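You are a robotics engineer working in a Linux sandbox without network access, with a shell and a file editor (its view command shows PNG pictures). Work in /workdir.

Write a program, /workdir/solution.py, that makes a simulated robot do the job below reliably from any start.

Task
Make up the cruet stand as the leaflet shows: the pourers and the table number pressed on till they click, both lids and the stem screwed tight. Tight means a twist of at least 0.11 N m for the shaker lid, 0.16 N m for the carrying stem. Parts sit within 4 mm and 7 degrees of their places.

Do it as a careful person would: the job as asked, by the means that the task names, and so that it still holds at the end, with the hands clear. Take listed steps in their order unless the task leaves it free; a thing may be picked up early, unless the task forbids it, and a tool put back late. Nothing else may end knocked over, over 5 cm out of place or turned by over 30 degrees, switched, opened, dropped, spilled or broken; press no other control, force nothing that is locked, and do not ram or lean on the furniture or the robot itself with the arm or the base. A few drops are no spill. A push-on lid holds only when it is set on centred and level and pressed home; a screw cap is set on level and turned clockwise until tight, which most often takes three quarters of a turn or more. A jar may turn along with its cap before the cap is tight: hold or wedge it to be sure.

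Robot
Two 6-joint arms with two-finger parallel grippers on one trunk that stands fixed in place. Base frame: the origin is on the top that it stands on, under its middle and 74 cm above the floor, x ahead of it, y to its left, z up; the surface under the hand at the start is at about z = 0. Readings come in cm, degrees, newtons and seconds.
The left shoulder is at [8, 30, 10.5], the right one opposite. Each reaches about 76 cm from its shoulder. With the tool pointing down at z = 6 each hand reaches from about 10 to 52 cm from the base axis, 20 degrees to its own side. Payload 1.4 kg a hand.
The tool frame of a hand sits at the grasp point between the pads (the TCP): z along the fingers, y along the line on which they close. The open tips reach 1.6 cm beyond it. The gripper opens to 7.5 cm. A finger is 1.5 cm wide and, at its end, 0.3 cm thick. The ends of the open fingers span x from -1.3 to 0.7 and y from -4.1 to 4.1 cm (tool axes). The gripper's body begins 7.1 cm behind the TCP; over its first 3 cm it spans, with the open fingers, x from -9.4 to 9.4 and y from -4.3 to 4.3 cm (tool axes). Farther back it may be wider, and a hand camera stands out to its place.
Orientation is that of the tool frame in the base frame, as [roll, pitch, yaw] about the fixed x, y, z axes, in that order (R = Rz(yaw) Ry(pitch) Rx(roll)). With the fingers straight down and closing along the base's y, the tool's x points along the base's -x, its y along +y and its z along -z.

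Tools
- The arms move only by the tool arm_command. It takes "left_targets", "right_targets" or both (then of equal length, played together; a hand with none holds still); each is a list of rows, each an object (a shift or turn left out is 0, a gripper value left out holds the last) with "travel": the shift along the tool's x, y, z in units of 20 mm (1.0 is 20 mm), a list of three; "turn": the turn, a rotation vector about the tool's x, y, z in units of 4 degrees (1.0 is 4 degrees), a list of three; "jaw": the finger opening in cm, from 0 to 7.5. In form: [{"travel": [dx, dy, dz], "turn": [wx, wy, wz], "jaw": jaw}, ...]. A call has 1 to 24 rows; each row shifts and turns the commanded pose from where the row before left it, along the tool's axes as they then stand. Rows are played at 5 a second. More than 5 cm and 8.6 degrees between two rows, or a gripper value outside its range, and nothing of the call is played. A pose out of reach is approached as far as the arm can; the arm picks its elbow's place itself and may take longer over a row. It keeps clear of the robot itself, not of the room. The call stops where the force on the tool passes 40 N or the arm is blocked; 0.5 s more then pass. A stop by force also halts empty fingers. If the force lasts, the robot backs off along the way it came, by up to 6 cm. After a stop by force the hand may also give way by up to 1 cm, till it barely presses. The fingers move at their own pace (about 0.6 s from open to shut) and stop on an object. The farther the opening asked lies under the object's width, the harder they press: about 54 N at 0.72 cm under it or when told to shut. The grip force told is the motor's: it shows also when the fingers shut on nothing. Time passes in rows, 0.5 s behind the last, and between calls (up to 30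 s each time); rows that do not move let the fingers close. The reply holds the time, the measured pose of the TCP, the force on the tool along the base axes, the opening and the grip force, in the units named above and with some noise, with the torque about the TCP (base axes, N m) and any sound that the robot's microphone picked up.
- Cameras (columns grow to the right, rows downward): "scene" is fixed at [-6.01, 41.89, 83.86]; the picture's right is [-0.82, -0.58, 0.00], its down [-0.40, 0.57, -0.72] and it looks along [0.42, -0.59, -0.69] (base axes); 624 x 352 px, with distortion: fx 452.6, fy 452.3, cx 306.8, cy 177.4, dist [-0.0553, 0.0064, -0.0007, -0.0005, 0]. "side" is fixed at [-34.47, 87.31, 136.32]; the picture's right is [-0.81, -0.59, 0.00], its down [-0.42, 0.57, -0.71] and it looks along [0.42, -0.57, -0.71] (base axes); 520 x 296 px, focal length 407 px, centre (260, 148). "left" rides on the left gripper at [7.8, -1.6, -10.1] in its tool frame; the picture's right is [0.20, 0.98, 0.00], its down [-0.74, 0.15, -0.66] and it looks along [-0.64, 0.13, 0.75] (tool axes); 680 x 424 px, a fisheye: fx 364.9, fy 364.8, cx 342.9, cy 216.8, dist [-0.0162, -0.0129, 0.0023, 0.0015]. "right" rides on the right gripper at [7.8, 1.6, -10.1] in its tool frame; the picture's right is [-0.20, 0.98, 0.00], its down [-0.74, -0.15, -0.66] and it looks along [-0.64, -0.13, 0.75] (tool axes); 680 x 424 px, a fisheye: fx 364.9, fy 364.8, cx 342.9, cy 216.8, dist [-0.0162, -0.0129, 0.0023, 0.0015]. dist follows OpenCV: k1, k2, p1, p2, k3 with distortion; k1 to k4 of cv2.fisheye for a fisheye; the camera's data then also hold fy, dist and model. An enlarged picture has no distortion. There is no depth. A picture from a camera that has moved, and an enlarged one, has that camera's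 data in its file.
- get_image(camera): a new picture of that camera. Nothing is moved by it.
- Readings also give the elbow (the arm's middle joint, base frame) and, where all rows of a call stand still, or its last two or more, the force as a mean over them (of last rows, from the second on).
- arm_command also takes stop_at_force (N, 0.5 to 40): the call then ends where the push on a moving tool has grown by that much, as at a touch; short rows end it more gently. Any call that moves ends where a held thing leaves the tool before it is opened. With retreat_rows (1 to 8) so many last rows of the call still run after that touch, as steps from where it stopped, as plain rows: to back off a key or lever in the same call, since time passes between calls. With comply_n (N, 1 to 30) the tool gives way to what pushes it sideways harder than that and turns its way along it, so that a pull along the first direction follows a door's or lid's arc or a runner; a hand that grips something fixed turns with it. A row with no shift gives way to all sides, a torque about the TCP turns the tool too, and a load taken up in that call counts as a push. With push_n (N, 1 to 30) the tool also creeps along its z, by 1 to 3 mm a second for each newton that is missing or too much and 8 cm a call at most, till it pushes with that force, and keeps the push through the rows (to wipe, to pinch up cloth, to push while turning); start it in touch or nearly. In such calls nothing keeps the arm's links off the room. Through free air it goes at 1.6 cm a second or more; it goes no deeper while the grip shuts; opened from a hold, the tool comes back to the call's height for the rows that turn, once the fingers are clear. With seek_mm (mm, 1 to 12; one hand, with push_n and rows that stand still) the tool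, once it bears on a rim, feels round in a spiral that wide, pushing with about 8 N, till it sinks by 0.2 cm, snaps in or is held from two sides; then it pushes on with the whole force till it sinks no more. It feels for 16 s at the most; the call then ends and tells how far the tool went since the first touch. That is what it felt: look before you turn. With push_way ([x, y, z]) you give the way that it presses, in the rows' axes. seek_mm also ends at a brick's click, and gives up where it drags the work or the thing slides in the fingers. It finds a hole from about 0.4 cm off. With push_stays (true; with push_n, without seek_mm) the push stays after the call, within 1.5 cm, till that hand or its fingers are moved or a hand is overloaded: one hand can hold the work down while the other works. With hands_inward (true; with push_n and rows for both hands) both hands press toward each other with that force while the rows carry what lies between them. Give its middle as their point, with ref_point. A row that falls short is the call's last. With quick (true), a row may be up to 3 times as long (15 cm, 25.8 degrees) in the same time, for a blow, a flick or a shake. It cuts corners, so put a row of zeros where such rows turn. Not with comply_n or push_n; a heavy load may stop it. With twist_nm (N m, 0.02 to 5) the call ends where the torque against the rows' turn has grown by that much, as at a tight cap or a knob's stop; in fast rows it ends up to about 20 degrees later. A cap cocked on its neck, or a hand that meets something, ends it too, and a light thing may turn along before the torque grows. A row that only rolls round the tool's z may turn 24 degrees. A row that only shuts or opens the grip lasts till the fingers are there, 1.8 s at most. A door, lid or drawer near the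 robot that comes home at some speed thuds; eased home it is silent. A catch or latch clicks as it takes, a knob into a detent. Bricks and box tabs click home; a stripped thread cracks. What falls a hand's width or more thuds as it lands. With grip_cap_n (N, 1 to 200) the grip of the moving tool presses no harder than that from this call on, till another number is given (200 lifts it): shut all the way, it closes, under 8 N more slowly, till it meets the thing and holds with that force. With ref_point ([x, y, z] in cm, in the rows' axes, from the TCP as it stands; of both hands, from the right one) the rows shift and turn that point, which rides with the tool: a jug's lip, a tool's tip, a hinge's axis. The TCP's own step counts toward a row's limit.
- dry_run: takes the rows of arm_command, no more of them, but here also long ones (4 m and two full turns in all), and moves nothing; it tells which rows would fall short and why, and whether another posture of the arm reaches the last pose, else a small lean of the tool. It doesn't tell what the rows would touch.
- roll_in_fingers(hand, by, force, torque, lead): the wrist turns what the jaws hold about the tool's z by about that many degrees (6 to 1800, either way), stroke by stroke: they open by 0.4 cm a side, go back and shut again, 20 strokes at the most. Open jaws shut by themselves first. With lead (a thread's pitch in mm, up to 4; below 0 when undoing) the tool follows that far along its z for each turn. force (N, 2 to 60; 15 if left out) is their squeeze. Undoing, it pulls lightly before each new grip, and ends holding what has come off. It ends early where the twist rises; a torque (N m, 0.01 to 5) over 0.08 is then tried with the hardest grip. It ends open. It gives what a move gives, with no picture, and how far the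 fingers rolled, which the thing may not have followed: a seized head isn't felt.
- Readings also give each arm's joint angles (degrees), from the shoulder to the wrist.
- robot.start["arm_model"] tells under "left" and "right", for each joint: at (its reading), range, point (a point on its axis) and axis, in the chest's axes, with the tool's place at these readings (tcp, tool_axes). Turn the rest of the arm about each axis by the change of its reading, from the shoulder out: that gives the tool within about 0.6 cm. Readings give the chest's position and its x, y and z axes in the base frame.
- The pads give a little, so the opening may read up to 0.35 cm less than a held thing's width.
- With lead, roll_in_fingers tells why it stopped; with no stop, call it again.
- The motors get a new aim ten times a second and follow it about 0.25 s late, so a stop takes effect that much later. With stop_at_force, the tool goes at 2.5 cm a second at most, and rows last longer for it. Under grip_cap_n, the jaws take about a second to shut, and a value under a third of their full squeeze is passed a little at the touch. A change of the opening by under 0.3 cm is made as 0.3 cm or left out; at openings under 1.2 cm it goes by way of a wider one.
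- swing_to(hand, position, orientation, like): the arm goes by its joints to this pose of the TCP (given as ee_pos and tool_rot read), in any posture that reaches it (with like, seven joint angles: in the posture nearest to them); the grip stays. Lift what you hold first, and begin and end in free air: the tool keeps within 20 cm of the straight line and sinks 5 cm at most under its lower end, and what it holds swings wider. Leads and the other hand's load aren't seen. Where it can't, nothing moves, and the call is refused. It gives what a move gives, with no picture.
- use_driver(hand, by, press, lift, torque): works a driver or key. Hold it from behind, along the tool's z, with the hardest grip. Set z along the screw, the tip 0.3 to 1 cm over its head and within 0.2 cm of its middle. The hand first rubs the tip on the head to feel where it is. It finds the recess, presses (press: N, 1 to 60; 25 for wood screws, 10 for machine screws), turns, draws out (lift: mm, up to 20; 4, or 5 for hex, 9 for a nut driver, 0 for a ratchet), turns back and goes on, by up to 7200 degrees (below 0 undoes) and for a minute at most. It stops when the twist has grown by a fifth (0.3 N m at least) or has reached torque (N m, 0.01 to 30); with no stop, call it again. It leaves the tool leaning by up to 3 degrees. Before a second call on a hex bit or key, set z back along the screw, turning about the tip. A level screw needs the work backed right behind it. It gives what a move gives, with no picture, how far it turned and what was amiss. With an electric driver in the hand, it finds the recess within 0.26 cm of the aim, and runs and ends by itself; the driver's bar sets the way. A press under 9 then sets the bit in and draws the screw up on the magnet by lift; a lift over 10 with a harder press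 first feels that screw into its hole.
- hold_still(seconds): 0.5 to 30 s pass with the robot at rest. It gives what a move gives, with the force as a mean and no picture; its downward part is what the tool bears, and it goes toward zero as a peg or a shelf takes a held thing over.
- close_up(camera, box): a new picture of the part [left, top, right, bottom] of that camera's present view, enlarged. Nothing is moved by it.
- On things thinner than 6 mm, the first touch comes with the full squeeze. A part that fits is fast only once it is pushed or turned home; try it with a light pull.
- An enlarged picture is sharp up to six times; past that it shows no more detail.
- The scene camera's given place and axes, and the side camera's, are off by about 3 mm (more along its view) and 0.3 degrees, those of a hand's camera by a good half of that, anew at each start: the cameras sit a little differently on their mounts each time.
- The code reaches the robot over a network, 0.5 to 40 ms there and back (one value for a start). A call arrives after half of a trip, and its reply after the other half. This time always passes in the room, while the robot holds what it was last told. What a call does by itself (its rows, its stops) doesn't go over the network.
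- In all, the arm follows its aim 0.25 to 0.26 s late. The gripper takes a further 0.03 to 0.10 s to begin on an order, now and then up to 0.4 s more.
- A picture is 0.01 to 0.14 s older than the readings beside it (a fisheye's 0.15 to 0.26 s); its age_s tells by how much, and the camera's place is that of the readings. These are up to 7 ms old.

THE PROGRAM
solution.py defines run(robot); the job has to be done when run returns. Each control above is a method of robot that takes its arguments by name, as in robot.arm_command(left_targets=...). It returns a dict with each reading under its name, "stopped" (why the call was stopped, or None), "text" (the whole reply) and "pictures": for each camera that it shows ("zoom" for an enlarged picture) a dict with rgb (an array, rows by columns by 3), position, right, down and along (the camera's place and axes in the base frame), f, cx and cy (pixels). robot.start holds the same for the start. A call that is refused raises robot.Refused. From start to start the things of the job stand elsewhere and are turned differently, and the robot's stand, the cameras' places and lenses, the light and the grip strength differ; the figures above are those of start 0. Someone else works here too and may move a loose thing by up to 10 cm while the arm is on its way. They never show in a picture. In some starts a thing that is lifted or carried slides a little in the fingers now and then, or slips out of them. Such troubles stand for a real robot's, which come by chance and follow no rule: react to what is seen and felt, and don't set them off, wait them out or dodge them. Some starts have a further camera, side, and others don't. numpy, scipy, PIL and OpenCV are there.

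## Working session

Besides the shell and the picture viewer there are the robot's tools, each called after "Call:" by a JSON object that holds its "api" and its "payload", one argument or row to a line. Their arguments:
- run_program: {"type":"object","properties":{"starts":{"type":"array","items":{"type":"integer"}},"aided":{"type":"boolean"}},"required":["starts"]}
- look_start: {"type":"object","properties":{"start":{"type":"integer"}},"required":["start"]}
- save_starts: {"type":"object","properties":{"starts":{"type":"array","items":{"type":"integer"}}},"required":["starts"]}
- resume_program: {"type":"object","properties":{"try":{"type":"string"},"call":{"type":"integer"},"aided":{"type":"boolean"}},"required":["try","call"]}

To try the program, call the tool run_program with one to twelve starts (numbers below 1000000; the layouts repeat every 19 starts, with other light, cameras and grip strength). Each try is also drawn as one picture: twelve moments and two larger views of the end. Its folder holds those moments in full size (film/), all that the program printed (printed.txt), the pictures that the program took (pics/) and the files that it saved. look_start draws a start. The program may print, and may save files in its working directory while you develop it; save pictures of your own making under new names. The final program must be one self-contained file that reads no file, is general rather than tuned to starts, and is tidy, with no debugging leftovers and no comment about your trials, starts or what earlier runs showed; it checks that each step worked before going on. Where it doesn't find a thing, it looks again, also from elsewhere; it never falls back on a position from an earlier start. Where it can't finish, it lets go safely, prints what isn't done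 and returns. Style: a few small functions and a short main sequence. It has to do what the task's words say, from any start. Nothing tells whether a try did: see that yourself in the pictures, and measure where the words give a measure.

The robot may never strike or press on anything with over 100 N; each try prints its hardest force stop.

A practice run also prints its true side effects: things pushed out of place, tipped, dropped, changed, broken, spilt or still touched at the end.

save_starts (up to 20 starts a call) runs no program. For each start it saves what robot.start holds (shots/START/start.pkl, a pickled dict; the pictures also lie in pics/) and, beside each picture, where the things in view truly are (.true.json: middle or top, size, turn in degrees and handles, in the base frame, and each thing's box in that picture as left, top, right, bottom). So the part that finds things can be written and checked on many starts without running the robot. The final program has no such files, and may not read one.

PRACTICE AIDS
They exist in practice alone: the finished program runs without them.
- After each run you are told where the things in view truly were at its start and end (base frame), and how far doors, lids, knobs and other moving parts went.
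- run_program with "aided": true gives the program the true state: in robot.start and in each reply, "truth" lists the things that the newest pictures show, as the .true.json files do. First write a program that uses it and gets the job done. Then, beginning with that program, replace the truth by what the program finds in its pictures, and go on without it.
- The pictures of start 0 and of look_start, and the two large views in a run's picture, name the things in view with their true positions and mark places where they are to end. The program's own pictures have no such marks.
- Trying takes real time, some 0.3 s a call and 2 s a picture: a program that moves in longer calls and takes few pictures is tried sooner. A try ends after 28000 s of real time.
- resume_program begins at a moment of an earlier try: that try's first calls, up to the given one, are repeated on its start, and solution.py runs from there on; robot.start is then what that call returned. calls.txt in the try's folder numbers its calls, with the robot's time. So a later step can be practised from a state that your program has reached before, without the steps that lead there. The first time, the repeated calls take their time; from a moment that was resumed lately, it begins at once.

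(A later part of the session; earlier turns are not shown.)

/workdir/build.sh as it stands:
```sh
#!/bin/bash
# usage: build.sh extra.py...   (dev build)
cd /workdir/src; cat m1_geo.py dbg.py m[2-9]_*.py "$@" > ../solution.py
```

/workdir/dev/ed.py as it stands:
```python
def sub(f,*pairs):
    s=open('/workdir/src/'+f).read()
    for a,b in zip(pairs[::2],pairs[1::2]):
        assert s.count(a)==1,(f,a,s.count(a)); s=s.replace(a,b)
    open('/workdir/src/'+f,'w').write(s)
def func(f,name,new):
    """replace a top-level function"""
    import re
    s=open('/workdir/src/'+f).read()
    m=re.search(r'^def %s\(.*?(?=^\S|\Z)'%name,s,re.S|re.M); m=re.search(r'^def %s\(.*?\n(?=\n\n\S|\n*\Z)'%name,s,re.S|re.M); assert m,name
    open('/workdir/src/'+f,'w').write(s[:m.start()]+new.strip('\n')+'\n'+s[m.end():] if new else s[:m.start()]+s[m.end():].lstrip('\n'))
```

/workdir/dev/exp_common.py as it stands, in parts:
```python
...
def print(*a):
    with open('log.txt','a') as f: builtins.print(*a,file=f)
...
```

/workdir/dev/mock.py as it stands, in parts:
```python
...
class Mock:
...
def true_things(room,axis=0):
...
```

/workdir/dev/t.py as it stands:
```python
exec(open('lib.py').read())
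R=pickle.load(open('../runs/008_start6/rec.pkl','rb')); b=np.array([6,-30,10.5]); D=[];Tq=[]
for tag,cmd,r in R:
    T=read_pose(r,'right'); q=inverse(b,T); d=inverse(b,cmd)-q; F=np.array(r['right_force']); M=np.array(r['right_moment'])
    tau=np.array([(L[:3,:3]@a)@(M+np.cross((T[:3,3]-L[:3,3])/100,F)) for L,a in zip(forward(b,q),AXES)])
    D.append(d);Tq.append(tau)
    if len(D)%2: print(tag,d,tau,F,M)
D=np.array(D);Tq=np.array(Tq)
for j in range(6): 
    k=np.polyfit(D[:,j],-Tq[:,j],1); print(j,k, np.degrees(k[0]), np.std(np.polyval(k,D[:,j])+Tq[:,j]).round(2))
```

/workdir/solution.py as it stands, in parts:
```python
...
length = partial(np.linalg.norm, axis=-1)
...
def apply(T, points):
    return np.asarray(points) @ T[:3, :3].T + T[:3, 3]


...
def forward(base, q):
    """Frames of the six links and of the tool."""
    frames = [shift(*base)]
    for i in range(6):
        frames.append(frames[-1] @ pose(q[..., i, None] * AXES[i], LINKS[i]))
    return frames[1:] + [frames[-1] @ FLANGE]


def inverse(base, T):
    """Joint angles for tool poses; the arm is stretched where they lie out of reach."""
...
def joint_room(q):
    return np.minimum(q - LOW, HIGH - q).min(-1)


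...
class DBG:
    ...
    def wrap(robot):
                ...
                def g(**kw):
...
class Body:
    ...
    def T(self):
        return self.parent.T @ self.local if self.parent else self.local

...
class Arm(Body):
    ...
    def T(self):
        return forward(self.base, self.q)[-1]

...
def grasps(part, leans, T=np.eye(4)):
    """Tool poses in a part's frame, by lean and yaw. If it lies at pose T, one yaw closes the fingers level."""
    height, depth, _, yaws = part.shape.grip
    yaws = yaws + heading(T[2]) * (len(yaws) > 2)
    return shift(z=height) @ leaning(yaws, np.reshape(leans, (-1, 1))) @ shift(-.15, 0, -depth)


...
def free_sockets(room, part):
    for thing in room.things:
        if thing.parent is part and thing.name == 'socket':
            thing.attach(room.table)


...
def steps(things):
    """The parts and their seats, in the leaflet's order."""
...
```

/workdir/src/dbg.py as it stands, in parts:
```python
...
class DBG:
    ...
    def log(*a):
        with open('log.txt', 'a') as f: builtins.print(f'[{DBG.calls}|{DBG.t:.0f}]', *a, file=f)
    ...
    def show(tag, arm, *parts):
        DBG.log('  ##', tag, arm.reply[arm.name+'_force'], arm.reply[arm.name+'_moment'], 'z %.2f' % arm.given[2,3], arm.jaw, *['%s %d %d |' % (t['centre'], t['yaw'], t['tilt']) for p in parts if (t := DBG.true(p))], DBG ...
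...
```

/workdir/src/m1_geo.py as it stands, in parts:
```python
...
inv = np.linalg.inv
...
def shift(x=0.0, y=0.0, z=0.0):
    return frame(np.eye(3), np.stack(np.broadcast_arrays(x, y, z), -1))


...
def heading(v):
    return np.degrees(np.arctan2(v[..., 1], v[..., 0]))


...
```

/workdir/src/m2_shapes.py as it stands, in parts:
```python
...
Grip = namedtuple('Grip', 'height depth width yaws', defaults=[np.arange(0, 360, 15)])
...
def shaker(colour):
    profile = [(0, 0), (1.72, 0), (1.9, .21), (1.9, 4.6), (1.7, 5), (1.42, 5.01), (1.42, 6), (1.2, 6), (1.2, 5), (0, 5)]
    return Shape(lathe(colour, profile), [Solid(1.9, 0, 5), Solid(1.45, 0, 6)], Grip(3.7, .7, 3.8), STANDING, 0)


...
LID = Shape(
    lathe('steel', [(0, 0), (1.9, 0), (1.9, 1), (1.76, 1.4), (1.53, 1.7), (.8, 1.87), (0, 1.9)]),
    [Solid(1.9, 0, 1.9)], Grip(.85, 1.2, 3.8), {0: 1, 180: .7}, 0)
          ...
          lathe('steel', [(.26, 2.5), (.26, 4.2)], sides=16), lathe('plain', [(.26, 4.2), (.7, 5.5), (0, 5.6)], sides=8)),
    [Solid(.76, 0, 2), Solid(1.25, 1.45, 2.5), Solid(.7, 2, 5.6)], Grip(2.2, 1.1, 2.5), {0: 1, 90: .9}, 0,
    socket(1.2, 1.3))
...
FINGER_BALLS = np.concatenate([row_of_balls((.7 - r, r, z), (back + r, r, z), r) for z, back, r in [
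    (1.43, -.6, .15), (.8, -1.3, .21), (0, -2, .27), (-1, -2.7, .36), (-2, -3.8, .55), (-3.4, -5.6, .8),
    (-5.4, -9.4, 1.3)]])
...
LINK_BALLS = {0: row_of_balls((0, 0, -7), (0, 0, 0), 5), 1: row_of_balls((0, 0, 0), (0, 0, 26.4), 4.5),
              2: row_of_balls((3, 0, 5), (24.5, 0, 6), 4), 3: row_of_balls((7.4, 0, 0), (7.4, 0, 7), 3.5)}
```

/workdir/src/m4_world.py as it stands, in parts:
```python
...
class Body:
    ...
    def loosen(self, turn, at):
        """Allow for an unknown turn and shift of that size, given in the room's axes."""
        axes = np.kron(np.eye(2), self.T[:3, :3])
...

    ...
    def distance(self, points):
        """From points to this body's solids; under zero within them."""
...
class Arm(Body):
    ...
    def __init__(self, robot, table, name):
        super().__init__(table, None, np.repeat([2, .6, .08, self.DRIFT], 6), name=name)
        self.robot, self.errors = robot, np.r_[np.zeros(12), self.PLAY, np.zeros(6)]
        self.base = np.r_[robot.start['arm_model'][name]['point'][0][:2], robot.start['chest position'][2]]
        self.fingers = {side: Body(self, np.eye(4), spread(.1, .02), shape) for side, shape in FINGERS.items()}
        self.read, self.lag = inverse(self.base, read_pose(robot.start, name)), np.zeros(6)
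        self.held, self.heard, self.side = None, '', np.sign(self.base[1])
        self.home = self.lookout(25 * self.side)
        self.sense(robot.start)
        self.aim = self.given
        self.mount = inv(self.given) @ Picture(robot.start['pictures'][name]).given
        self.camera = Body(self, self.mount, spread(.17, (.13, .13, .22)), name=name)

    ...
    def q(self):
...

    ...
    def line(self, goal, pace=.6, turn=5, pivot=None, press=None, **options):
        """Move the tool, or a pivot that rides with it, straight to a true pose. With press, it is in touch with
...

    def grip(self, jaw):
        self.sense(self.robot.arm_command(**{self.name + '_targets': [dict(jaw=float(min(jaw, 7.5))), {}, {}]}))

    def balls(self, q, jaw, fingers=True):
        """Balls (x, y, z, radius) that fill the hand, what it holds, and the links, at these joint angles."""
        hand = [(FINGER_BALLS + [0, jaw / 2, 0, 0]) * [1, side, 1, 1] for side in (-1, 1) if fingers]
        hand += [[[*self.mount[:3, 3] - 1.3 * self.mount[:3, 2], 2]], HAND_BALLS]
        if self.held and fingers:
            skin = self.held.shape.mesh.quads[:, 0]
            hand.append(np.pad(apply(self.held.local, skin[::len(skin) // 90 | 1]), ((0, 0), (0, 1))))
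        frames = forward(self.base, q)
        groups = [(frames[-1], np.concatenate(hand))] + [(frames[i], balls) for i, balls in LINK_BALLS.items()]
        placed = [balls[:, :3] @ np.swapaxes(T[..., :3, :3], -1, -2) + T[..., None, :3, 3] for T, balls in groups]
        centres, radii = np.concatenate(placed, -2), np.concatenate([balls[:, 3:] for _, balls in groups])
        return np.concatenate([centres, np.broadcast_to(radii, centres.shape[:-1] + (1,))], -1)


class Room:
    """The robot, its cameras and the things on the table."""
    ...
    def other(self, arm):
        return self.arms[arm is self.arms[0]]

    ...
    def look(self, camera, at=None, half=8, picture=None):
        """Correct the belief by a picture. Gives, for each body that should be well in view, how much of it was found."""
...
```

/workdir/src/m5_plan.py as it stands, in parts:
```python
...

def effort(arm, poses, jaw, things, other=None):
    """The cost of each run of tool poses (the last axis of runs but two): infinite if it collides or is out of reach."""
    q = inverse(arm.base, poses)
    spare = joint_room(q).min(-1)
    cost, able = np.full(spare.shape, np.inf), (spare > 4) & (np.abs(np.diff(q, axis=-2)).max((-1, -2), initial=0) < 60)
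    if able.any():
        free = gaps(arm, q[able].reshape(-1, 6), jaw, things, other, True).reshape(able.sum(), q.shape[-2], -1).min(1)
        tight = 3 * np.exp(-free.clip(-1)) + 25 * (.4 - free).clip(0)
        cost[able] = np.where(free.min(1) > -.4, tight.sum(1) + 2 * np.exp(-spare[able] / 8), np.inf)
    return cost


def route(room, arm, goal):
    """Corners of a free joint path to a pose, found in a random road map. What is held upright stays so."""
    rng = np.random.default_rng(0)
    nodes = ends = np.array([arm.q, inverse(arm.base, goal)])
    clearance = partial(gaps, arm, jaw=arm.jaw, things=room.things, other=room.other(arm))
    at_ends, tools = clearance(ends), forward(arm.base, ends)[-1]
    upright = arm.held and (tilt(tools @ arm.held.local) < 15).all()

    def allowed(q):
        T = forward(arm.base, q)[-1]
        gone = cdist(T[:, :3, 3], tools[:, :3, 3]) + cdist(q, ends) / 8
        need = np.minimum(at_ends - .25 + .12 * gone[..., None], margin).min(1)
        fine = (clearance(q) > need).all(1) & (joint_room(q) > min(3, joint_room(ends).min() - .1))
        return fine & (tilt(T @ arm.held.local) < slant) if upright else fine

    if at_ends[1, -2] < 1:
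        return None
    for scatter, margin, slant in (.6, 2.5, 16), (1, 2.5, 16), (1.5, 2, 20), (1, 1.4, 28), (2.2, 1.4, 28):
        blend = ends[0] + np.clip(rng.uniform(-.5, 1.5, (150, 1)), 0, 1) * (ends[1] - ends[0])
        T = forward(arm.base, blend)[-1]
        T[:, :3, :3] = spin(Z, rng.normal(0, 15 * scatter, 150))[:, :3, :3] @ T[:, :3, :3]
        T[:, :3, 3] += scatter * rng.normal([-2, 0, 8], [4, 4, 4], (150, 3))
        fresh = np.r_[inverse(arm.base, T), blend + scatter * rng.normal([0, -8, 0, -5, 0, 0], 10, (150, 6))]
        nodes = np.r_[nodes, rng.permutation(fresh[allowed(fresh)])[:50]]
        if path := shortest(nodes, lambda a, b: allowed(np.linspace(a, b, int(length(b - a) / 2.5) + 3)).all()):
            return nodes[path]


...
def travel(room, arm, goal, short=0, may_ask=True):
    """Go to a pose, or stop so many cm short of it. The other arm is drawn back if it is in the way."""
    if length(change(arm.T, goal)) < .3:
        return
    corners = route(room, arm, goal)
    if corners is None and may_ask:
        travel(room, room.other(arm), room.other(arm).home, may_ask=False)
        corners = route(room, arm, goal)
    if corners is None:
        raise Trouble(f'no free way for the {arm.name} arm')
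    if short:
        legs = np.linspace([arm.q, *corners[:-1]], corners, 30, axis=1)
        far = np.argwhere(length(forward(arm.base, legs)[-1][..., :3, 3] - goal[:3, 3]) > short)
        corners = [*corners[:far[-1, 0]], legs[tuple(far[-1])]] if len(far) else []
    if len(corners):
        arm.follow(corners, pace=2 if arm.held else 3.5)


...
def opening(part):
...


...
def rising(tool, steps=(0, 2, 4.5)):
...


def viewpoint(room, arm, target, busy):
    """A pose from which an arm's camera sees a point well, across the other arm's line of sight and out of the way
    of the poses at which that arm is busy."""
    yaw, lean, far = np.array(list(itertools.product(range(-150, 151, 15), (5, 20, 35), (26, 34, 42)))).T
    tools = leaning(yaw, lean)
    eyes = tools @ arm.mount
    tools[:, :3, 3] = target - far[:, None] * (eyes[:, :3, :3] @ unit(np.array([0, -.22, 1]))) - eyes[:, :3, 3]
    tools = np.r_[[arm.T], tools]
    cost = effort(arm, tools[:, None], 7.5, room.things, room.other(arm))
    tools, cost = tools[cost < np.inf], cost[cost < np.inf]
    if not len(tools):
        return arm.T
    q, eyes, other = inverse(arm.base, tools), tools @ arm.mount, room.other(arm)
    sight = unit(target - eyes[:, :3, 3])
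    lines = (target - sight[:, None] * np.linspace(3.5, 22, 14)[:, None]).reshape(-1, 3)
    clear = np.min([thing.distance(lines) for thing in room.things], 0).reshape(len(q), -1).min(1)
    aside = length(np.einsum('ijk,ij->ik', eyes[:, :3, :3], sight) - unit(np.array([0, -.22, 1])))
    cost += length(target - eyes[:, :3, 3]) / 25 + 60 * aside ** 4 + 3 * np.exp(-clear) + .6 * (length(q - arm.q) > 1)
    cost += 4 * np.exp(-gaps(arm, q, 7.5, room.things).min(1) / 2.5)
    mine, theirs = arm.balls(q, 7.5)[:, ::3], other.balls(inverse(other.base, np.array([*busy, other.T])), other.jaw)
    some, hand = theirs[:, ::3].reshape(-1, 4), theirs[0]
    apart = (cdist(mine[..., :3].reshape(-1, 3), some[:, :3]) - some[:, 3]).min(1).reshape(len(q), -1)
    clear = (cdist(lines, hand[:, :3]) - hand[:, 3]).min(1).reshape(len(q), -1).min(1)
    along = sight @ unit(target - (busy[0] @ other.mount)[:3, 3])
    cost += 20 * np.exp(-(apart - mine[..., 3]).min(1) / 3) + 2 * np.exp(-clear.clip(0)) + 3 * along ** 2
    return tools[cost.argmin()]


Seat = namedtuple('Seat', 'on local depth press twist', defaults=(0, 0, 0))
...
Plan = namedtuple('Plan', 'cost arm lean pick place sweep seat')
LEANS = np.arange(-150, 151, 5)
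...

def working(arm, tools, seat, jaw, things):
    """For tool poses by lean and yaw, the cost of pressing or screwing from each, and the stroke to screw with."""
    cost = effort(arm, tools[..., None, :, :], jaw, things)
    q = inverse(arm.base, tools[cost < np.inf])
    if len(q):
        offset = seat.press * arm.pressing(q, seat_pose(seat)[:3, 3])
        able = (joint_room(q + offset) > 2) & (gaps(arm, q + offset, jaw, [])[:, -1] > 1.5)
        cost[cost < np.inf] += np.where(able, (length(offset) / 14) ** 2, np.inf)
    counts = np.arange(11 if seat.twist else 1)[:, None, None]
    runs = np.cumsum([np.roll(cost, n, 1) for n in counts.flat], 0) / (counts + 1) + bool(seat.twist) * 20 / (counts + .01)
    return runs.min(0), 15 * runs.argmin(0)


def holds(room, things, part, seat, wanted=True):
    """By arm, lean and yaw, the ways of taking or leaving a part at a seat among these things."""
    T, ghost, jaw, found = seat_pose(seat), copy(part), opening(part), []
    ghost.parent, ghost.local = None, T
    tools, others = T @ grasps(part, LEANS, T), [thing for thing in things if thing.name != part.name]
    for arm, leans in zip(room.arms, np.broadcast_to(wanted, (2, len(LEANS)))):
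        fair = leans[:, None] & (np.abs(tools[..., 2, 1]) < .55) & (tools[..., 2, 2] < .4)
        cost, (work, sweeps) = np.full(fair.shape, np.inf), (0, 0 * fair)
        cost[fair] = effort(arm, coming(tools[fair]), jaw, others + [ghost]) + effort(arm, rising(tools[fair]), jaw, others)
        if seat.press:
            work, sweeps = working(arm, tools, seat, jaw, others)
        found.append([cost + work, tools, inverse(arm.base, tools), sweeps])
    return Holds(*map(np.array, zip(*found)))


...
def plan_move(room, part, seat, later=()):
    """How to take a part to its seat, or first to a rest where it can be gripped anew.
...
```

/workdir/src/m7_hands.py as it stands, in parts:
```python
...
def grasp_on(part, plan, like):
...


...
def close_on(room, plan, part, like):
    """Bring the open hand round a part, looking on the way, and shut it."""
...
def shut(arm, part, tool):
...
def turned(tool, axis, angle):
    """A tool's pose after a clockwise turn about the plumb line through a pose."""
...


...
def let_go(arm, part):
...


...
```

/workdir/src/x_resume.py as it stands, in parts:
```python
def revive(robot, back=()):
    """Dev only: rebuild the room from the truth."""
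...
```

```bash
cd /workdir; cat > src/x1.py <<'E'


def run(robot):
    room, things = revive(robot, ['right'])
    part, below = things['first lid'], things['salt shaker']
    seat = Seat(below, shift(z=4.95), 1.1, press=34, twist=.2)
    plan = plan_move(room, part, seat); arm = plan.arm
    DBG.log('PLAN', plan.cost, arm.name, plan.lean, plan.sweep, part.parent.name)
    arm.grip(opening(part))
    close_on(room, plan, part, plan.place)
    for press in 8, 8, 8, 8, 14, 20, 20, 26, 26, 30, 30, 34, 34:
        start = arm.T
        arm.line(start, pivot=part.T, press=press)
        DBG.show('pressed %d' % press, arm, part, below)
        ms = []
        for k in range(3):
            stopped = arm.line(turned(arm.T, part.T, plan.sweep / 3), turn=5, pivot=part.T, press=press)
            ms.append(arm.reply[arm.name + '_moment'][2])
        DBG.show('turned %s %s' % (ms, stopped), arm, part, below)
        arm.line(arm.T, press=0)
        arm.grip(part.shape.grip.width + 1.2)
        arm.line(turned(arm.T, part.T, heading((start @ inv(arm.T))[:3, 0]) * -1), turn=7.5, pivot=part.T)
        DBG.log('  ## back', arm.reply[arm.name + '_moment'][2])
        below.loosen(0, (.1, .1, 0)); part.loosen(0, (0, 0, .05))
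        room.look(arm.camera)
        shut(arm, part, grasp_on(part, plan, plan.place))
    let_go(arm, part)
E
./build.sh x_resume.py x1.py
```

```text
(no output)
```

Call:
{"api": "resume_program", "payload": {
  "try": "015_start52",
  "call": 670,
  "aided": true
}}

```text
start 52: the program crashed; ended at 1150 s after 104 calls; force stops 0; side effects: cs lid1 is still touched; picture: runs/017_start52/film.png
truly, at the start (base frame, cm): cruet stand base middle [33.0, -7.5, 1.3], turned -90.0 degrees; small oil cruet middle [40.0, 26.7, 5.7], turned -91.0 degrees; small vinegar cruet middle [44.7, -15.3, 5.3], turned -7.0 degrees; glazed salt shaker middle [34.5, -25.9, 3.4], turned -35.0 degrees; glazed pepper shaker middle [32.5, -36.0, 3.4], turned -90.0 degrees; toothpick holder middle [20.9, 21.6, 3.7], turned -91.0 degrees; cruet pourer middle [30.0, 26.9, 3.3], turned -91.0 degrees; cruet pourer middle [44.7, 3.6, 1.3], turned 139.0 degrees; shaker lid middle [23.5, -28.0, 1.4], turned -90.0 degrees; shaker lid middle [23.5, -36.0, 1.4], turned -90.0 degrees; carrying stem middle [42.0, -41.0, 7.6], turned -90.0 degrees; table number middle [45.7, -25.4, 1.3], turned -106.0 degrees; cruet tray middle [30.9, 21.9, 0.9], turned -91.0 degrees; cruet tray middle [33.0, -35.0, 1.1], turned -90.0 degrees; leaflet middle [59.9, -6.0, 13.3], turned -90.0 degrees
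truly, at the end (base frame, cm): cruet stand base middle [36.8, -11.6, 1.3], turned -109.0 degrees; small oil cruet middle [41.8, -6.9, 6.2], turned -153.0 degrees; small vinegar cruet middle [37.5, -18.6, 6.2], turned -21.0 degrees; glazed salt shaker middle [35.3, -4.6, 4.0], turned -17.0 degrees; glazed pepper shaker middle [31.1, -16.3, 3.9], turned -58.0 degrees; toothpick holder middle [20.9, 21.6, 3.7], turned -91.0 degrees; cruet pourer middle [41.8, -6.9, 13.0], turned -139.0 degrees; cruet pourer middle [37.5, -18.6, 13.0], turned -156.0 degrees; shaker lid middle [24.2, -28.7, 1.4], turned -91.0 degrees; shaker lid middle [35.4, -4.7, 7.0], turned 155.0 degrees; carrying stem middle [39.7, -12.6, 8.6], turned -48.0 degrees; table number middle [19.8, -10.0, 0.9], turned -91.0 degrees; leaflet middle [59.9, -6.0, 13.3], turned -90.0 degrees; cruet tray middle [33.6, -36.0, 1.1], turned -91.0 degrees; cruet tray middle [31.0, 21.9, 0.9], turned -91.0 degrees
truly, parts that move: salad spinner lid turns from 0 (shut) to 105 (open) degrees: -0 at the start, -0 to -0 on the way, -0 at the end; salad spinner basket turns from 0 (shut) to 360 (open) degrees: -0 at the start, -0 to -0 on the way, -0 at the end
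Traceback (most recent call last):
  File "solution.py", line 1595, in run
    stopped = arm.line(turned(arm.T, part.T, plan.sweep / 3), turn=5, pivot=part.T, press=press)
  File "solution.py", line 749, in line
    return self.play(forward(self.base, reads)[-1], touching=press is not None, **options)
           ~~~~~~~~~^^^^^^^^^^^^^^^^^^^^^^^^^^^^^^^^^^^^^^^^^^^^^^^^^^^^^^^^^^^^^^^^^^^^^^
  File "solution.py", line 704, in play
    reply = self.robot.arm_command(**{self.name + '_targets': rows[first:first + 24]}, **options)
  File "solution.py", line 193, in g
    r = f(**kw); DBG.calls += 1
Refused: row 1 steps farther than a row can; nothing moved
```

```bash
cd /workdir/runs/017_start52; grep '##\|PLAN\|no truth' log.txt | cut -c1-210 | sed 's/^\[[0-9|]*\]//'
```

```text
 PLAN 9.563305820611498 left 40 120 salt shaker
   ## pressed 8 [-1.2, 0.8, 7.6] [-0.02, -0.09, 0.02] z 8.22 3.7 [35.4, -4.5, 7.0] -48 0 | [35.4, -4.5, 3.9] -30 0 | [-0.06  0.01 -0.03] tilt 0/0
   ## turned [0.04, 0.01, 0.0] None [-2.2, 0.9, 6.7] [-0.1, -0.03, 0.0] z 8.21 3.7 [35.4, -4.5, 6.9] -168 1 | [35.4, -4.5, 3.9] -32 1 | [-0.06  0.01  0.07] tilt 0/1
   ## back -0.02
   ## pressed 8 [-0.6, 2.6, 7.0] [-0.03, 0.01, -0.07] z 8.13 3.62 [35.4, -4.6, 6.9] -169 1 | [35.4, -4.6, 3.9] -33 1 | [-0.07  0.11  0.02] tilt 0/1
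   ## turned [0.09, 0.05, 0.01] None [-4.7, 3.7, 6.9] [-0.03, 0.07, 0.01] z 8.17 3.62 [35.2, -4.6, 6.9] 72 0 | [35.2, -4.6, 3.9] -119 0 | [0.13 0.11 0.02] tilt 0/0
   ## back -0.01
   ## pressed 8 [-1.3, 2.3, 5.8] [0.05, -0.11, 0.01] z 7.73 3.65 [35.2, -4.6, 6.9] 72 0 | [35.2, -4.6, 3.9] -119 0 | [ 0.07 -0.03 -0.04] tilt 0/0
   ## turned [0.05, 0.08, 0.01] None [2.6, -2.1, 7.7] [-0.08, -0.02, 0.01] z 7.85 3.65 [35.4, -4.6, 6.9] -46 0 | [35.4, -4.6, 3.9] 123 0 | [-0.13 -0.03 -0.04] tilt 0/0
   ## back 0.0
   ## pressed 8 [-1.7, 1.5, 7.3] [-0.13, -0.11, 0.01] z 8.34 3.67 [35.4, -4.7, 6.9] -45 2 | [35.4, -4.6, 3.9] 124 2 | [-0.09  0.08 -0.04] tilt 0/2
   ## turned [0.15, 0.08, 0.04] None [-2.4, 0.9, 6.4] [-0.07, -0.11, 0.04] z 8.38 3.67 [35.4, -4.4, 6.9] -164 1 | [35.4, -4.4, 3.9] 7 1 | [-0.09 -0.22 -0.04] tilt 0/1
   ## back 0.0
   ## pressed 14 [2.4, -2.7, 13.0] [0.21, 0.04, 0.0] z 7.68 3.65 [35.3, -4.4, 6.9] -165 0 | [35.3, -4.4, 3.9] 6 0 | [-0.02 -0.04 -0.05] tilt 0/0
   ## turned [0.12, 0.19, 0.03] None [-2.8, 0.2, 11.2] [-0.01, -0.03, 0.03] z 7.71 3.65 [35.3, -4.4, 6.9] 76 0 | [35.3, -4.4, 3.9] -109 0 | [-0.02 -0.04 -0.05] tilt 0/0
   ## back 0.0
   ## pressed 20 [1.9, -1.6, 17.0] [0.15, 0.04, -0.05] z 7.33 3.65 [35.3, -4.4, 6.9] 75 0 | [35.3, -4.4, 3.9] -109 0 | [-0.01 -0.01 -0.04] tilt 0/0
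   ## turned [0.08, 0.04, 0.01] None [-1.8, 0.2, 17.5] [-0.1, 0.06, 0.01] z 7.46 3.65 [35.2, -4.5, 6.9] -44 0 | [35.2, -4.5, 3.9] 132 0 | [ 0.09  0.09 -0.04] tilt 0/0
   ## back 0.04
   ## pressed 20 [0.9, -1.8, 18.1] [0.31, -0.05, 0.05] z 7.40 3.67 [35.2, -4.5, 6.9] -45 0 | [35.2, -4.5, 3.9] 132 0 | [ 0.04  0.05 -0.05] tilt 0/0
   ## turned [0.16, 0.15, 0.03] None [-3.2, 0.8, 16.9] [-0.11, -0.21, 0.03] z 7.47 3.67 [35.4, -4.4, 6.9] -165 0 | [35.3, -4.4, 3.9] 12 0 | [-0.16 -0.05 -0.05] tilt 0/0
   ## back -0.02
   ## pressed 26 [-0.9, 1.8, 22.8] [-0.13, -0.2, 0.01] z 7.12 3.62 [35.3, -4.4, 6.9] -165 0 | [35.3, -4.4, 3.9] 12 0 | [-0.03 -0.   -0.06] tilt 0/0
```

View /workdir/runs/017_start52/film.png

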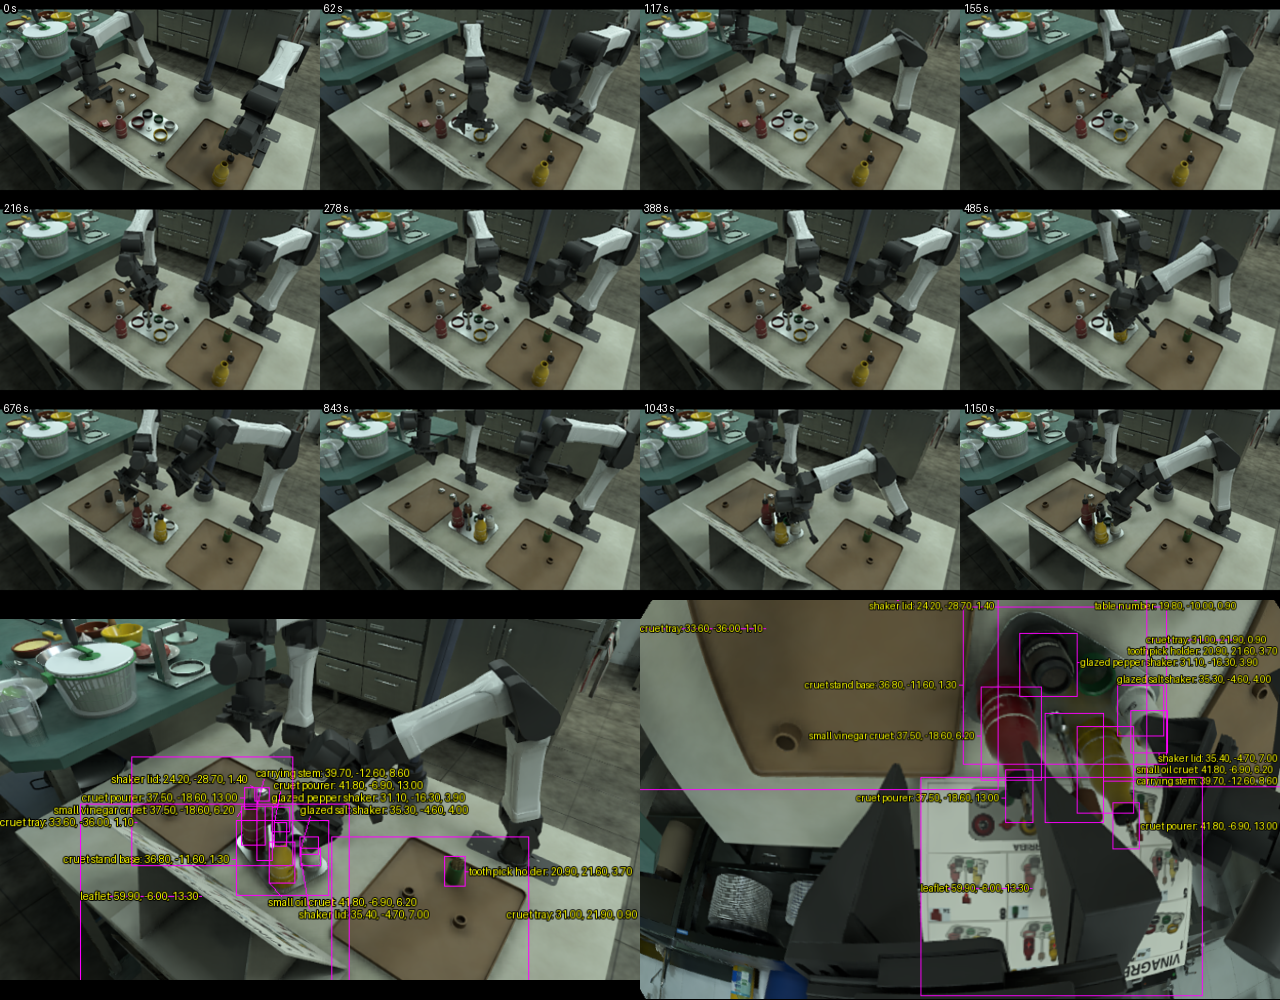

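```bash
cd /workdir; cat dev/mock.py tmp/t.py; head -8 runs/017_start52/log.txt | cut -c1-200
```

```text
# ideal robot for planner tests: exec after solution code
class Mock:
    class Refused(Exception): pass
    def __init__(s,n):
        s.start=pickle.load(open(f'/workdir/shots/{n}/start.pkl','rb')); s.T={h:read_pose(s.start,h) for h in('left','right')}; s.jaw=dict(left=7.5,right=7.5); s.width=0; s.rows=0; s.tw=0
        import glob,json; out={}
        for f in sorted(glob.glob(f'/workdir/shots/{n}/pics/*.true.json')):
            for t in json.load(open(f))['things']: out[(t['name'],tuple(t['centre']))]=t
        s.start['truth']=list(out.values())
    def arm_command(s,**kw):
        r={'stopped':None,'text':'','heard':'snap'}
        if 'twist_nm' in kw:
            s.tw+=1
            if s.tw%3!=1: r['stopped']='twist'
        for h in s.T:
            for row in kw.get(h+'_targets',[]):
                tr,tu=np.array(row.get('travel',[0,0,0]))*2,np.array(row.get('turn',[0,0,0]))*4; assert length(tr)<5 and length(tu)<8.6,(tr,tu); s.rows+=1
                s.T[h]=s.T[h]@pose(tu,tr); s.jaw[h]=row.get('jaw',s.jaw[h]) or s.width
            r.update({h+'_ee_pos':s.T[h][:3,3],h+'_tool_rot':Rotation.from_matrix(s.T[h][:3,:3]).as_euler('xyz',degrees=True),h+'_grip_width':s.jaw[h],h+'_grasp_force':0,h+'_force':[0,0,0],h+'_moment':[0,0,0]})
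        return r
def true_things(room,axis=0):
    tr=[t for t in DBG.truth if 'size' in t]; P={}; used=[]
    for name,shape in KINDS.items():
        if shape is LEAFLET: T=P['stand'].T@pose(29*Y,(17,0,0))
        else:
            key=next(k for k in DBG.NAMES if k in name.split()); t=next(t for t in tr if t['name']==DBG.NAMES[key] and not any(length(np.subtract(t['centre'],u))<.5 for u in used)); used.append(t['centre'])
            T=shift(*t['centre'])@spin(Z,(t['yaw']+90 if t['tilt']<9 else t['yaw']-90 if shape is NUMBER else axis))@spin(Y,t['tilt'])@shift(z=-t['size'][2]/2)
        P[name]=Body(room.table,T,spread(0,.3),shape,name); room.things.append(P[name])
    for thing in P.values():
        if thing.shape.socket and tilt(thing.T)<45: room.things.append(Body(thing,np.eye(4),np.zeros(6),thing.shape.socket,'socket'))
    return P
import sys
exec(open('../solution.py').read()); exec(open('../dev/mock.py').read())
Room.snap=lambda *a,**k:None
confirm=find_again=lambda *a:None
_s=shut
def shut(arm,part,tool): m.width=part.shape.grip.width; _s(arm,part,tool)
_l=Arm.line
Arm.line=lambda s,*a,**k:_l(s,*a,**{**k,**({'press':0} if 'press' in k else {})})
_r=route
def route(room,arm,goal):
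    t=time.time(); p=_r(room,arm,goal)
    if p is None or time.time()-t>8: print('[route',arm.name,p if p is None else len(p),'%.0fs]'%(time.time()-t),end=' ')
    if p is None and time.time()-t>3:
        ends=np.array([arm.q,inverse(arm.base,goal)]); g=gaps(arm,ends,arm.jaw,room.things,room.other(arm)); names=['tab']+[t.name for t in room.things if t is not arm.held]+['other','self']
        print(ends.round(),[[(n,round(x,1)) for n,x in zip(names,r.tolist()) if x<2.5] for r in g],arm.held and tilt(forward(arm.base,ends)[-1]@arm.held.local))
        for x in np.linspace(*ends,12): print(x.round(),[(n,round(v,1)) for n,v in zip(names,gaps(arm,x[None],arm.jaw,room.things,room.other(arm))[0].tolist()) if v<2.5],forward(arm.base,x)[-1][:3,3].round())
        raise SystemExit
    return p
def log(*a):
    if a[0]=='PLAN': print(a[1][:6],a[2],a[3][0]+str(a[4]),a[5] or '','' if a[6] else a[8][:2].round(),end='; ',flush=True)
    if a[0]=='TROUBLE': print('TROUBLE',a[1],end='; ')
DBG.log=log
for n in sys.argv[1:]:
    n,axis=map(int,(n+':0').split(':')[:2])
    def survey(room):
        P=true_things(room,axis)
        for arm in room.arms: travel(room,arm,arm.lookout(arm.q[0]))
        return P
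    print('\n==',n,axis,end=' '); t=time.time(); m=Mock(n)
    try: run(m)
    except Trouble as e: print('FAILED',e)
    print('%ds rows %d'%(time.time()-t,m.rows))
[5|980]   call r {} pos [30.05, -1.38, 11.32] F [3.5, 4.9, 0.4] M [0.01, 0.06, 0.01] {'right hand out of reach, approached as far as the arm can': 'row 1 (row 1: joint 4 at its end (1 is at the should
[14|993] look 1 left |u|=3.6 stand:0.54/102 first_tray:0.88/112 second_tray:0.89/58 leaflet:0.36/13 oil_cruet:0.57/28 vinegar_cruet:0.45/9 table_number:0.85/32 stem:0.64/37 first_pourer:0.61/15 salt_s
[16|996] look 2 right |u|=5.2 stand:0.42/247 first_tray:0.71/133 second_tray:0.71/84 leaflet:0.29/62 oil_cruet:0.70/35 vinegar_cruet:0.55/39 toothpick_holder:0.57/25 pepper_shaker:0.43/25 stem:0.60/79
[17|996] look 3 scene |u|=3.0 stand:0.52/184 first_tray:0.68/67 second_tray:0.89/78 leaflet:0.16/73 oil_cruet:0.68/32 vinegar_cruet:0.61/19 table_number:0.76/28 pepper_shaker:0.59/18 stem:0.66/60 firs
[19|999] look 4 left |u|=2.8 stand:0.53/119 first_tray:0.89/102 second_tray:0.94/72 leaflet:0.03/26 vinegar_cruet:0.56/21 table_number:0.84/32 pepper_shaker:0.51/22 stem:0.37/7 second_pourer:0.51/7 sa
[21|1001] look 5 right |u|=5.2 stand:0.43/251 first_tray:0.82/69 second_tray:0.75/96 leaflet:0.18/26 oil_cruet:0.68/35 vinegar_cruet:0.48/31 pepper_shaker:0.43/26 stem:0.48/56 first_pourer:0.70/26 sec
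[22|1001] look 6 scene |u|=2.3 stand:0.51/184 first_tray:0.79/65 second_tray:0.90/78 leaflet:0.17/71 oil_cruet:0.69/32 vinegar_cruet:0.57/19 table_number:0.80/29 pepper_shaker:0.62/16 stem:0.70/60 fir
[22|1001] revived [('stand', '[ 0.   -0.04 -0.01] tilt 0/0', ''), ('first tray', '[0.04 0.01 0.01] tilt 0/0', ''), ('second tray', '[ 0.01 -0.25  0.03] tilt 0/0', '')]
```

```bash
cd /workdir; cp -r src dev/src_v2; python3 - <<'E'
exec(open('dev/ed.py').read())
func('m5_plan.py','gaps','''
def gaps(arm, q, jaw, things, theirs=None, graded=False):
    """The room left, at each row of joint angles, to the table, each thing, another arm's balls and the arm itself.
    Graded, it is counted in units of the error to be expected, which grows away from the fingertips."""
    balls = arm.balls(q, jaw)
    points, radii = balls[..., :3].reshape(-1, 3), balls[..., 3].ravel()
    tip = forward(arm.base, q[0])[-1] @ shift(z=1.6)
    scale = np.minimum(.2 + .06 * length(balls[0, :, :3] - tip[:3, 3]), 1.4) if graded else 1
    found = [np.where(radii < 4.4, points[:, 2], 99)]
    found += [thing.distance(points) for thing in things if thing is not arm.held]
    if theirs is not None:
        theirs, apart = np.r_[theirs[::2], theirs[theirs[:, 3] > 1.9]], np.full(len(points), 99.0)
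        near = cdist(points, theirs[::5, :3]).min(1) < 20
        apart[near] = (cdist(points[near], theirs[:, :3]) - theirs[:, 3]).min(1)
        found.append(.7 * apart + .3 * radii)
    found = ((np.array(found) - radii).reshape(len(found), len(q), -1) / scale).min(2).T
    lens, links = balls[:, 2 * len(FINGER_BALLS), None], balls[:, -sum(map(len, LINK_BALLS.values())):-len(LINK_BALLS[3])]
    return np.c_[found, (length(links[..., :3] - lens[..., :3]) - links[..., 3] - lens[..., 3]).min(1)]
''')
sub('m5_plan.py','def effort(arm, poses, jaw, things, other=None):','def effort(arm, poses, jaw, things, theirs=None):',
 'jaw, things, other, True)','jaw, things, theirs, True)',
 'things=room.things, other=room.other(arm))','things=room.things, theirs=room.other(arm).bulk())',
 '7.5, room.things, room.other(arm))','7.5, room.things, room.other(arm).bulk())',
 'def working(arm, tools, seat, jaw, things):','def working(arm, tools, seat, jaw, things, theirs):',
 'cost = effort(arm, tools[..., None, :, :], jaw, things)','cost = effort(arm, tools[..., None, :, :], jaw, things, theirs)',
 'def holds(room, things, part, seat, wanted=True):','def holds(room, things, part, seat, wanted=True, theirs=None):',
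 'jaw, others + [ghost]) + effort(arm, rising(tools[fair]), jaw, others)','jaw, others + [ghost], theirs) + effort(arm, rising(tools[fair]), jaw, others)',
 'seat, jaw, others)\n','seat, jaw, others, theirs)\n',
 '    if corners is None and may_ask:','    if corners is None and may_ask and not room.other(arm).shut:')
open('src/m5_plan.py','a').write('''

def plan_pair(room, part, seat):
    """Plans for one hand to hold a loose body still and for the other to screw a part on to it."""
    here, steep = Seat(room.table, seat.on.T), np.abs(np.abs(LEANS) - 50) < 22
    below, pairs = holds(room, room.things, seat.on, here, steep), []
    for a, helper in enumerate(room.arms):
        for k, j in zip(*np.unravel_index(np.argsort(below.cost[a], None)[:40], below.cost[a].shape)):
            if below.cost[a, k, j] < np.inf:
                theirs = helper.balls(below.q[a, k, j], seat.on.shape.grip.width)
                above = holds(room, room.things, part, seat, np.outer([a, 1 - a], steep) > 0, theirs)
                brace = Plan(below.cost[a, k, j], helper, LEANS[k], *[below.tools[a, k, j]] * 2, 0, here)
                i = np.unravel_index(above.cost.argmin(), above.cost.shape)
                plan = Plan(above.cost[i], room.other(helper), LEANS[i[1]], above.tools[i], above.tools[i], above.sweeps[i], seat)
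                pairs.append((brace.cost + plan.cost, brace, plan))
    return pairs
''')
sub('m4_world.py','''    def balls(self, q, jaw, fingers=True):''','''    def bulk(self):
        return self.balls(self.q, self.jaw)

    def balls(self, q, jaw, fingers=True):''',
"self.held, self.heard, self.side = None, '', np.sign(self.base[1])","self.held, self.shut, self.heard, self.side = None, False, '', np.sign(self.base[1])",
"    def grip(self, jaw):\n","    def grip(self, jaw):\n        self.shut = jaw == 0\n")
sub('m2_shapes.py','Grip(3.7, .7, 3.8)','Grip(3.4, .8, 3.8)','Grip(2.2, 1.1, 2.5)','Grip(2.5, 1.1, 2.5)')
E
./build.sh; cat > tmp/pair.py <<'E'
import sys
exec(open('../solution.py').read()); exec(open('../dev/mock.py').read())
for n in map(int,sys.argv[1:]):
    m=Mock(n); DBG.wrap(m); room=Room(m); P=true_things(room); P['table number'].local=shift(20,-40,30)
    for part,seat in steps(P):
        free_sockets(room,part); part.parent,part.local=seat.on,seat.local
        if part.shape is LID:
            t=time.time(); pairs=sorted(plan_pair(room,part,seat._replace(press=8)),key=score); print(n,part.name,len(pairs),'%.0fs'%(time.time()-t))
            for c,b,p in pairs[:3]:
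                if c==np.inf: break
                qs=inverse(p.arm.base,turned(p.place,part.T,np.linspace(0,p.sweep,5))); g=gaps(p.arm,qs,5,[t for t in room.things if t is not part],b.arm.balls(inverse(b.arm.base,b.place),3.8)).min(0)
                gb=gaps(b.arm,inverse(b.arm.base,b.place)[None],5.5,[t for t in room.things if t is not seat.on])[0]
                print('  %.1f = %.1f+%.1f'%(c,b.cost,p.cost),b.arm.name,b.lean,'%.0f'%heading(b.place[:3,2]),'|',p.lean,'%.0f'%heading(p.place[:3,2]),p.sweep,'gap other %.1f things %.1f table %.1f; brace things %.1f table %.1f'%(g[-2]/.7,g[1:-2].min(),g[0],gb[1:-1].min(),gb[0]))
        if part.name=='second lid': break
E
cd tmp; export OMP_NUM_THREADS=1 OPENBLAS_NUM_THREADS=1; (python3 pair.py 0 14 > o1.txt 2>&1 &) ; python3 pair.py 3; sleep 45; cat o1.txt
```

```text
3 first lid 80 27s
  2031.7 = 5.3+2026.5 right -50 -15 | -30 -105 0 gap other 0.1 things 0.7 table 6.1; brace things 0.9 table 0.7
  2048.4 = 5.4+2043.0 right 60 60 | -40 -105 0 gap other -0.2 things 0.7 table 5.2; brace things 0.9 table 1.0
  2054.6 = 4.4+2050.2 right 50 60 | -55 -105 0 gap other -0.2 things 0.6 table 2.4; brace things 0.9 table 3.4
3 second lid 80 27s
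  2032.1 = 6.2+2025.9 left 60 -60 | -55 105 0 gap other -0.1 things 0.6 table 2.4; brace things 0.9 table 0.9
  2053.9 = 4.4+2049.5 left 55 -60 | -55 105 0 gap other -0.1 things 0.6 table 2.4; brace things 0.9 table 2.2
  2062.7 = 5.2+2057.5 left -50 15 | 65 105 0 gap other -0.1 things 0.7 table 2.3; brace things 0.9 table 0.7
0 first lid 80 23s
  146.0 = 12.3+133.7 left 60 -90 | -30 90 15 gap other -0.1 things -0.1 table 6.1; brace things 0.5 table 0.9
  148.8 = 8.9+140.0 left 55 -90 | -30 90 15 gap other -0.2 things -0.1 table 6.1; brace things 0.6 table 2.2
  2144.7 = 8.5+2136.2 left 50 -90 | -30 90 0 gap other -0.1 things -0.1 table 6.1; brace things 0.4 table 3.4
0 second lid 53 11s
14 first lid 80 30s
  2019.9 = 4.2+2015.7 right -45 -0 | 65 -105 0 gap other 0.1 things 0.7 table 2.2; brace things 0.9 table 1.6
  2036.0 = 3.7+2032.3 right -40 -0 | 60 -105 0 gap other -0.0 things 0.7 table 3.5; brace things 0.9 table 2.4
  2057.1 = 4.4+2052.6 right 50 60 | -55 -105 0 gap other -0.2 things 0.6 table 2.4; brace things 0.9 table 3.4
14 second lid 80 28s
  53.0 = 4.2+48.8 right -40 90 | 60 -15 15 gap other -0.2 things 0.7 table 3.5; brace things 0.9 table 2.4
  63.2 = 21.2+42.0 left 30 -90 | -65 -15 30 gap other -0.1 things 0.1 table 0.7; brace things 0.2 table 3.4
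  73.1 = 3.9+69.3 right -35 90 | 60 -15 15 gap other -0.3 things 0.7 table 3.5; brace things 0.9 table 3.3
```

```bash
cd /workdir/tmp; cat > pair2.py <<'E'
import sys
exec(open('../solution.py').read()); exec(open('../dev/mock.py').read())
def cands(room,arm,part,heights,jaw):
    out=[]
    for h in heights:
        part.shape=part.shape._replace(grip=part.shape.grip._replace(height=h))
        tools=(part.T@grasps(part,LEANS)); L=np.repeat(LEANS,24); tools=tools.reshape(-1,4,4)
        q=inverse(arm.base,tools); ok=(joint_room(q)>5)&(np.abs(L)<90)
        g=np.full(len(q),-9.); g[ok]=gaps(arm,q[ok],jaw,[t for t in room.things if t is not part and t is not part.parent or t.name=='stand'],None,True).min(1)
        out.append((q,g,L,tools,np.full(len(q),h)))
    return [np.concatenate(x) for x in zip(*out)]
for n in map(int,sys.argv[1:]):
    m=Mock(n); DBG.wrap(m); room=Room(m); P=true_things(room); P['table number'].local=shift(20,-40,30)
    for part,seat in steps(P):
        free_sockets(room,part); part.parent,part.local=seat.on,seat.local
        if part.shape.mesh is LID.mesh:
            res=[]
            for a in (0,1):
                B,A=room.arms[a],room.arms[1-a]
                qb,gb,Lb,Tb,hb=cands(room,B,seat.on,(2.8,3.3),5.2); qa,ga,La,Ta,_=cands(room,A,part,(.9,),4.8)
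                ia=np.nonzero(ga>.6)[0]; ba=A.balls(qa[ia],4.8)
                for i in np.nonzero((gb>.6)&(np.abs(Lb)>=35))[0]:
                    bb=B.balls(qb[i],3.8)
                    d=(cdist(ba[...,:3].reshape(-1,3),bb[:,:3])-bb[:,3]).min(1).reshape(len(ia),-1)-ba[...,3]
                    sc=np.minimum(.3+.08*length(ba[0,:,:3]-Ta[ia[0]][:3,3]),1.5)
                    full=np.full(len(qa),-9.); full[ia]=(d/sc).min(1); full=full.reshape(-1,24)
                    run=np.minimum(np.minimum(full,np.roll(full,1,1)),np.roll(full,2,1)).ravel(); j=run.argmax()
                    if run[j]>-9:
                        k=np.searchsorted(ia,j); w=(d[k]/sc).argmin()
                        res.append((run[j],B.name,Lb[i],int(heading(Tb[i][:3,2])),hb[i],round(gb[i],1),'|',La[j],int(heading(Ta[j][:3,2])),round(ga[j],1),'d %.1f at'%d[k,w],apply(inv(Ta[j]),ba[k,w,:3]).round()))
            print(n,part.name)
            for r in sorted(res,key=score)[::-1][:3]: print('  %.2f'%r[0],*r[1:])
        if part.name=='second lid': break
E
export OMP_NUM_THREADS=1 OPENBLAS_NUM_THREADS=1; (timeout 500 python3 pair2.py 0 > o1.txt 2>&1 &) ; time timeout 500 python3 pair2.py 3; sleep 5; cat o1.txt
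```

```text
3 first lid
  -0.71 left -50 30 3.3 0.6 | 5 105 1.6 d -0.6 at [-1.  3. -8.]
  -0.88 right -50 -15 3.3 0.6 | -10 75 2.5 d -0.5 at [-1. -3. -8.]
  -0.90 left -50 15 3.3 0.6 | 5 105 1.6 d -0.9 at [-3.  3. -8.]
3 second lid
  0.09 right -40 89 2.8 0.9 | 55 -45 4.1 d 0.1 at [ 1. -3.  1.]
  -0.06 right -45 89 3.3 0.7 | 60 -30 3.1 d 0.1 at [ 0. -3.  1.]
  -0.36 right -35 89 2.8 0.9 | 60 -30 3.1 d -0.1 at [ 0. -3. -0.]
0 first lid
  -0.28 left -50 0 3.3 0.6 | -15 -75 3.8 d -0.3 at [  0.   0. -11.]
  -1.04 left -45 0 2.8 0.9 | -10 -75 3.2 d -1.3 at [  0.   0. -11.]
  -1.21 left -45 0 3.3 1.6 | -15 -75 3.8 d -1.5 at [  0.   0. -11.]
0 second lid
  -1.13 right -45 45 2.8 0.6 | 65 -30 2.0 d -1.3 at [-8. -4. -5.]
  -1.39 right -45 45 3.3 0.7 | 65 -30 2.0 d -0.9 at [-0. -3. -3.]
  -2.12 left 55 -59 3.3 1.5 | 35 89 1.1 d -1.6 at [-3.  3. -3.]
real	0m6.180s
user	0m5.425s
sys	0m0.708s
```

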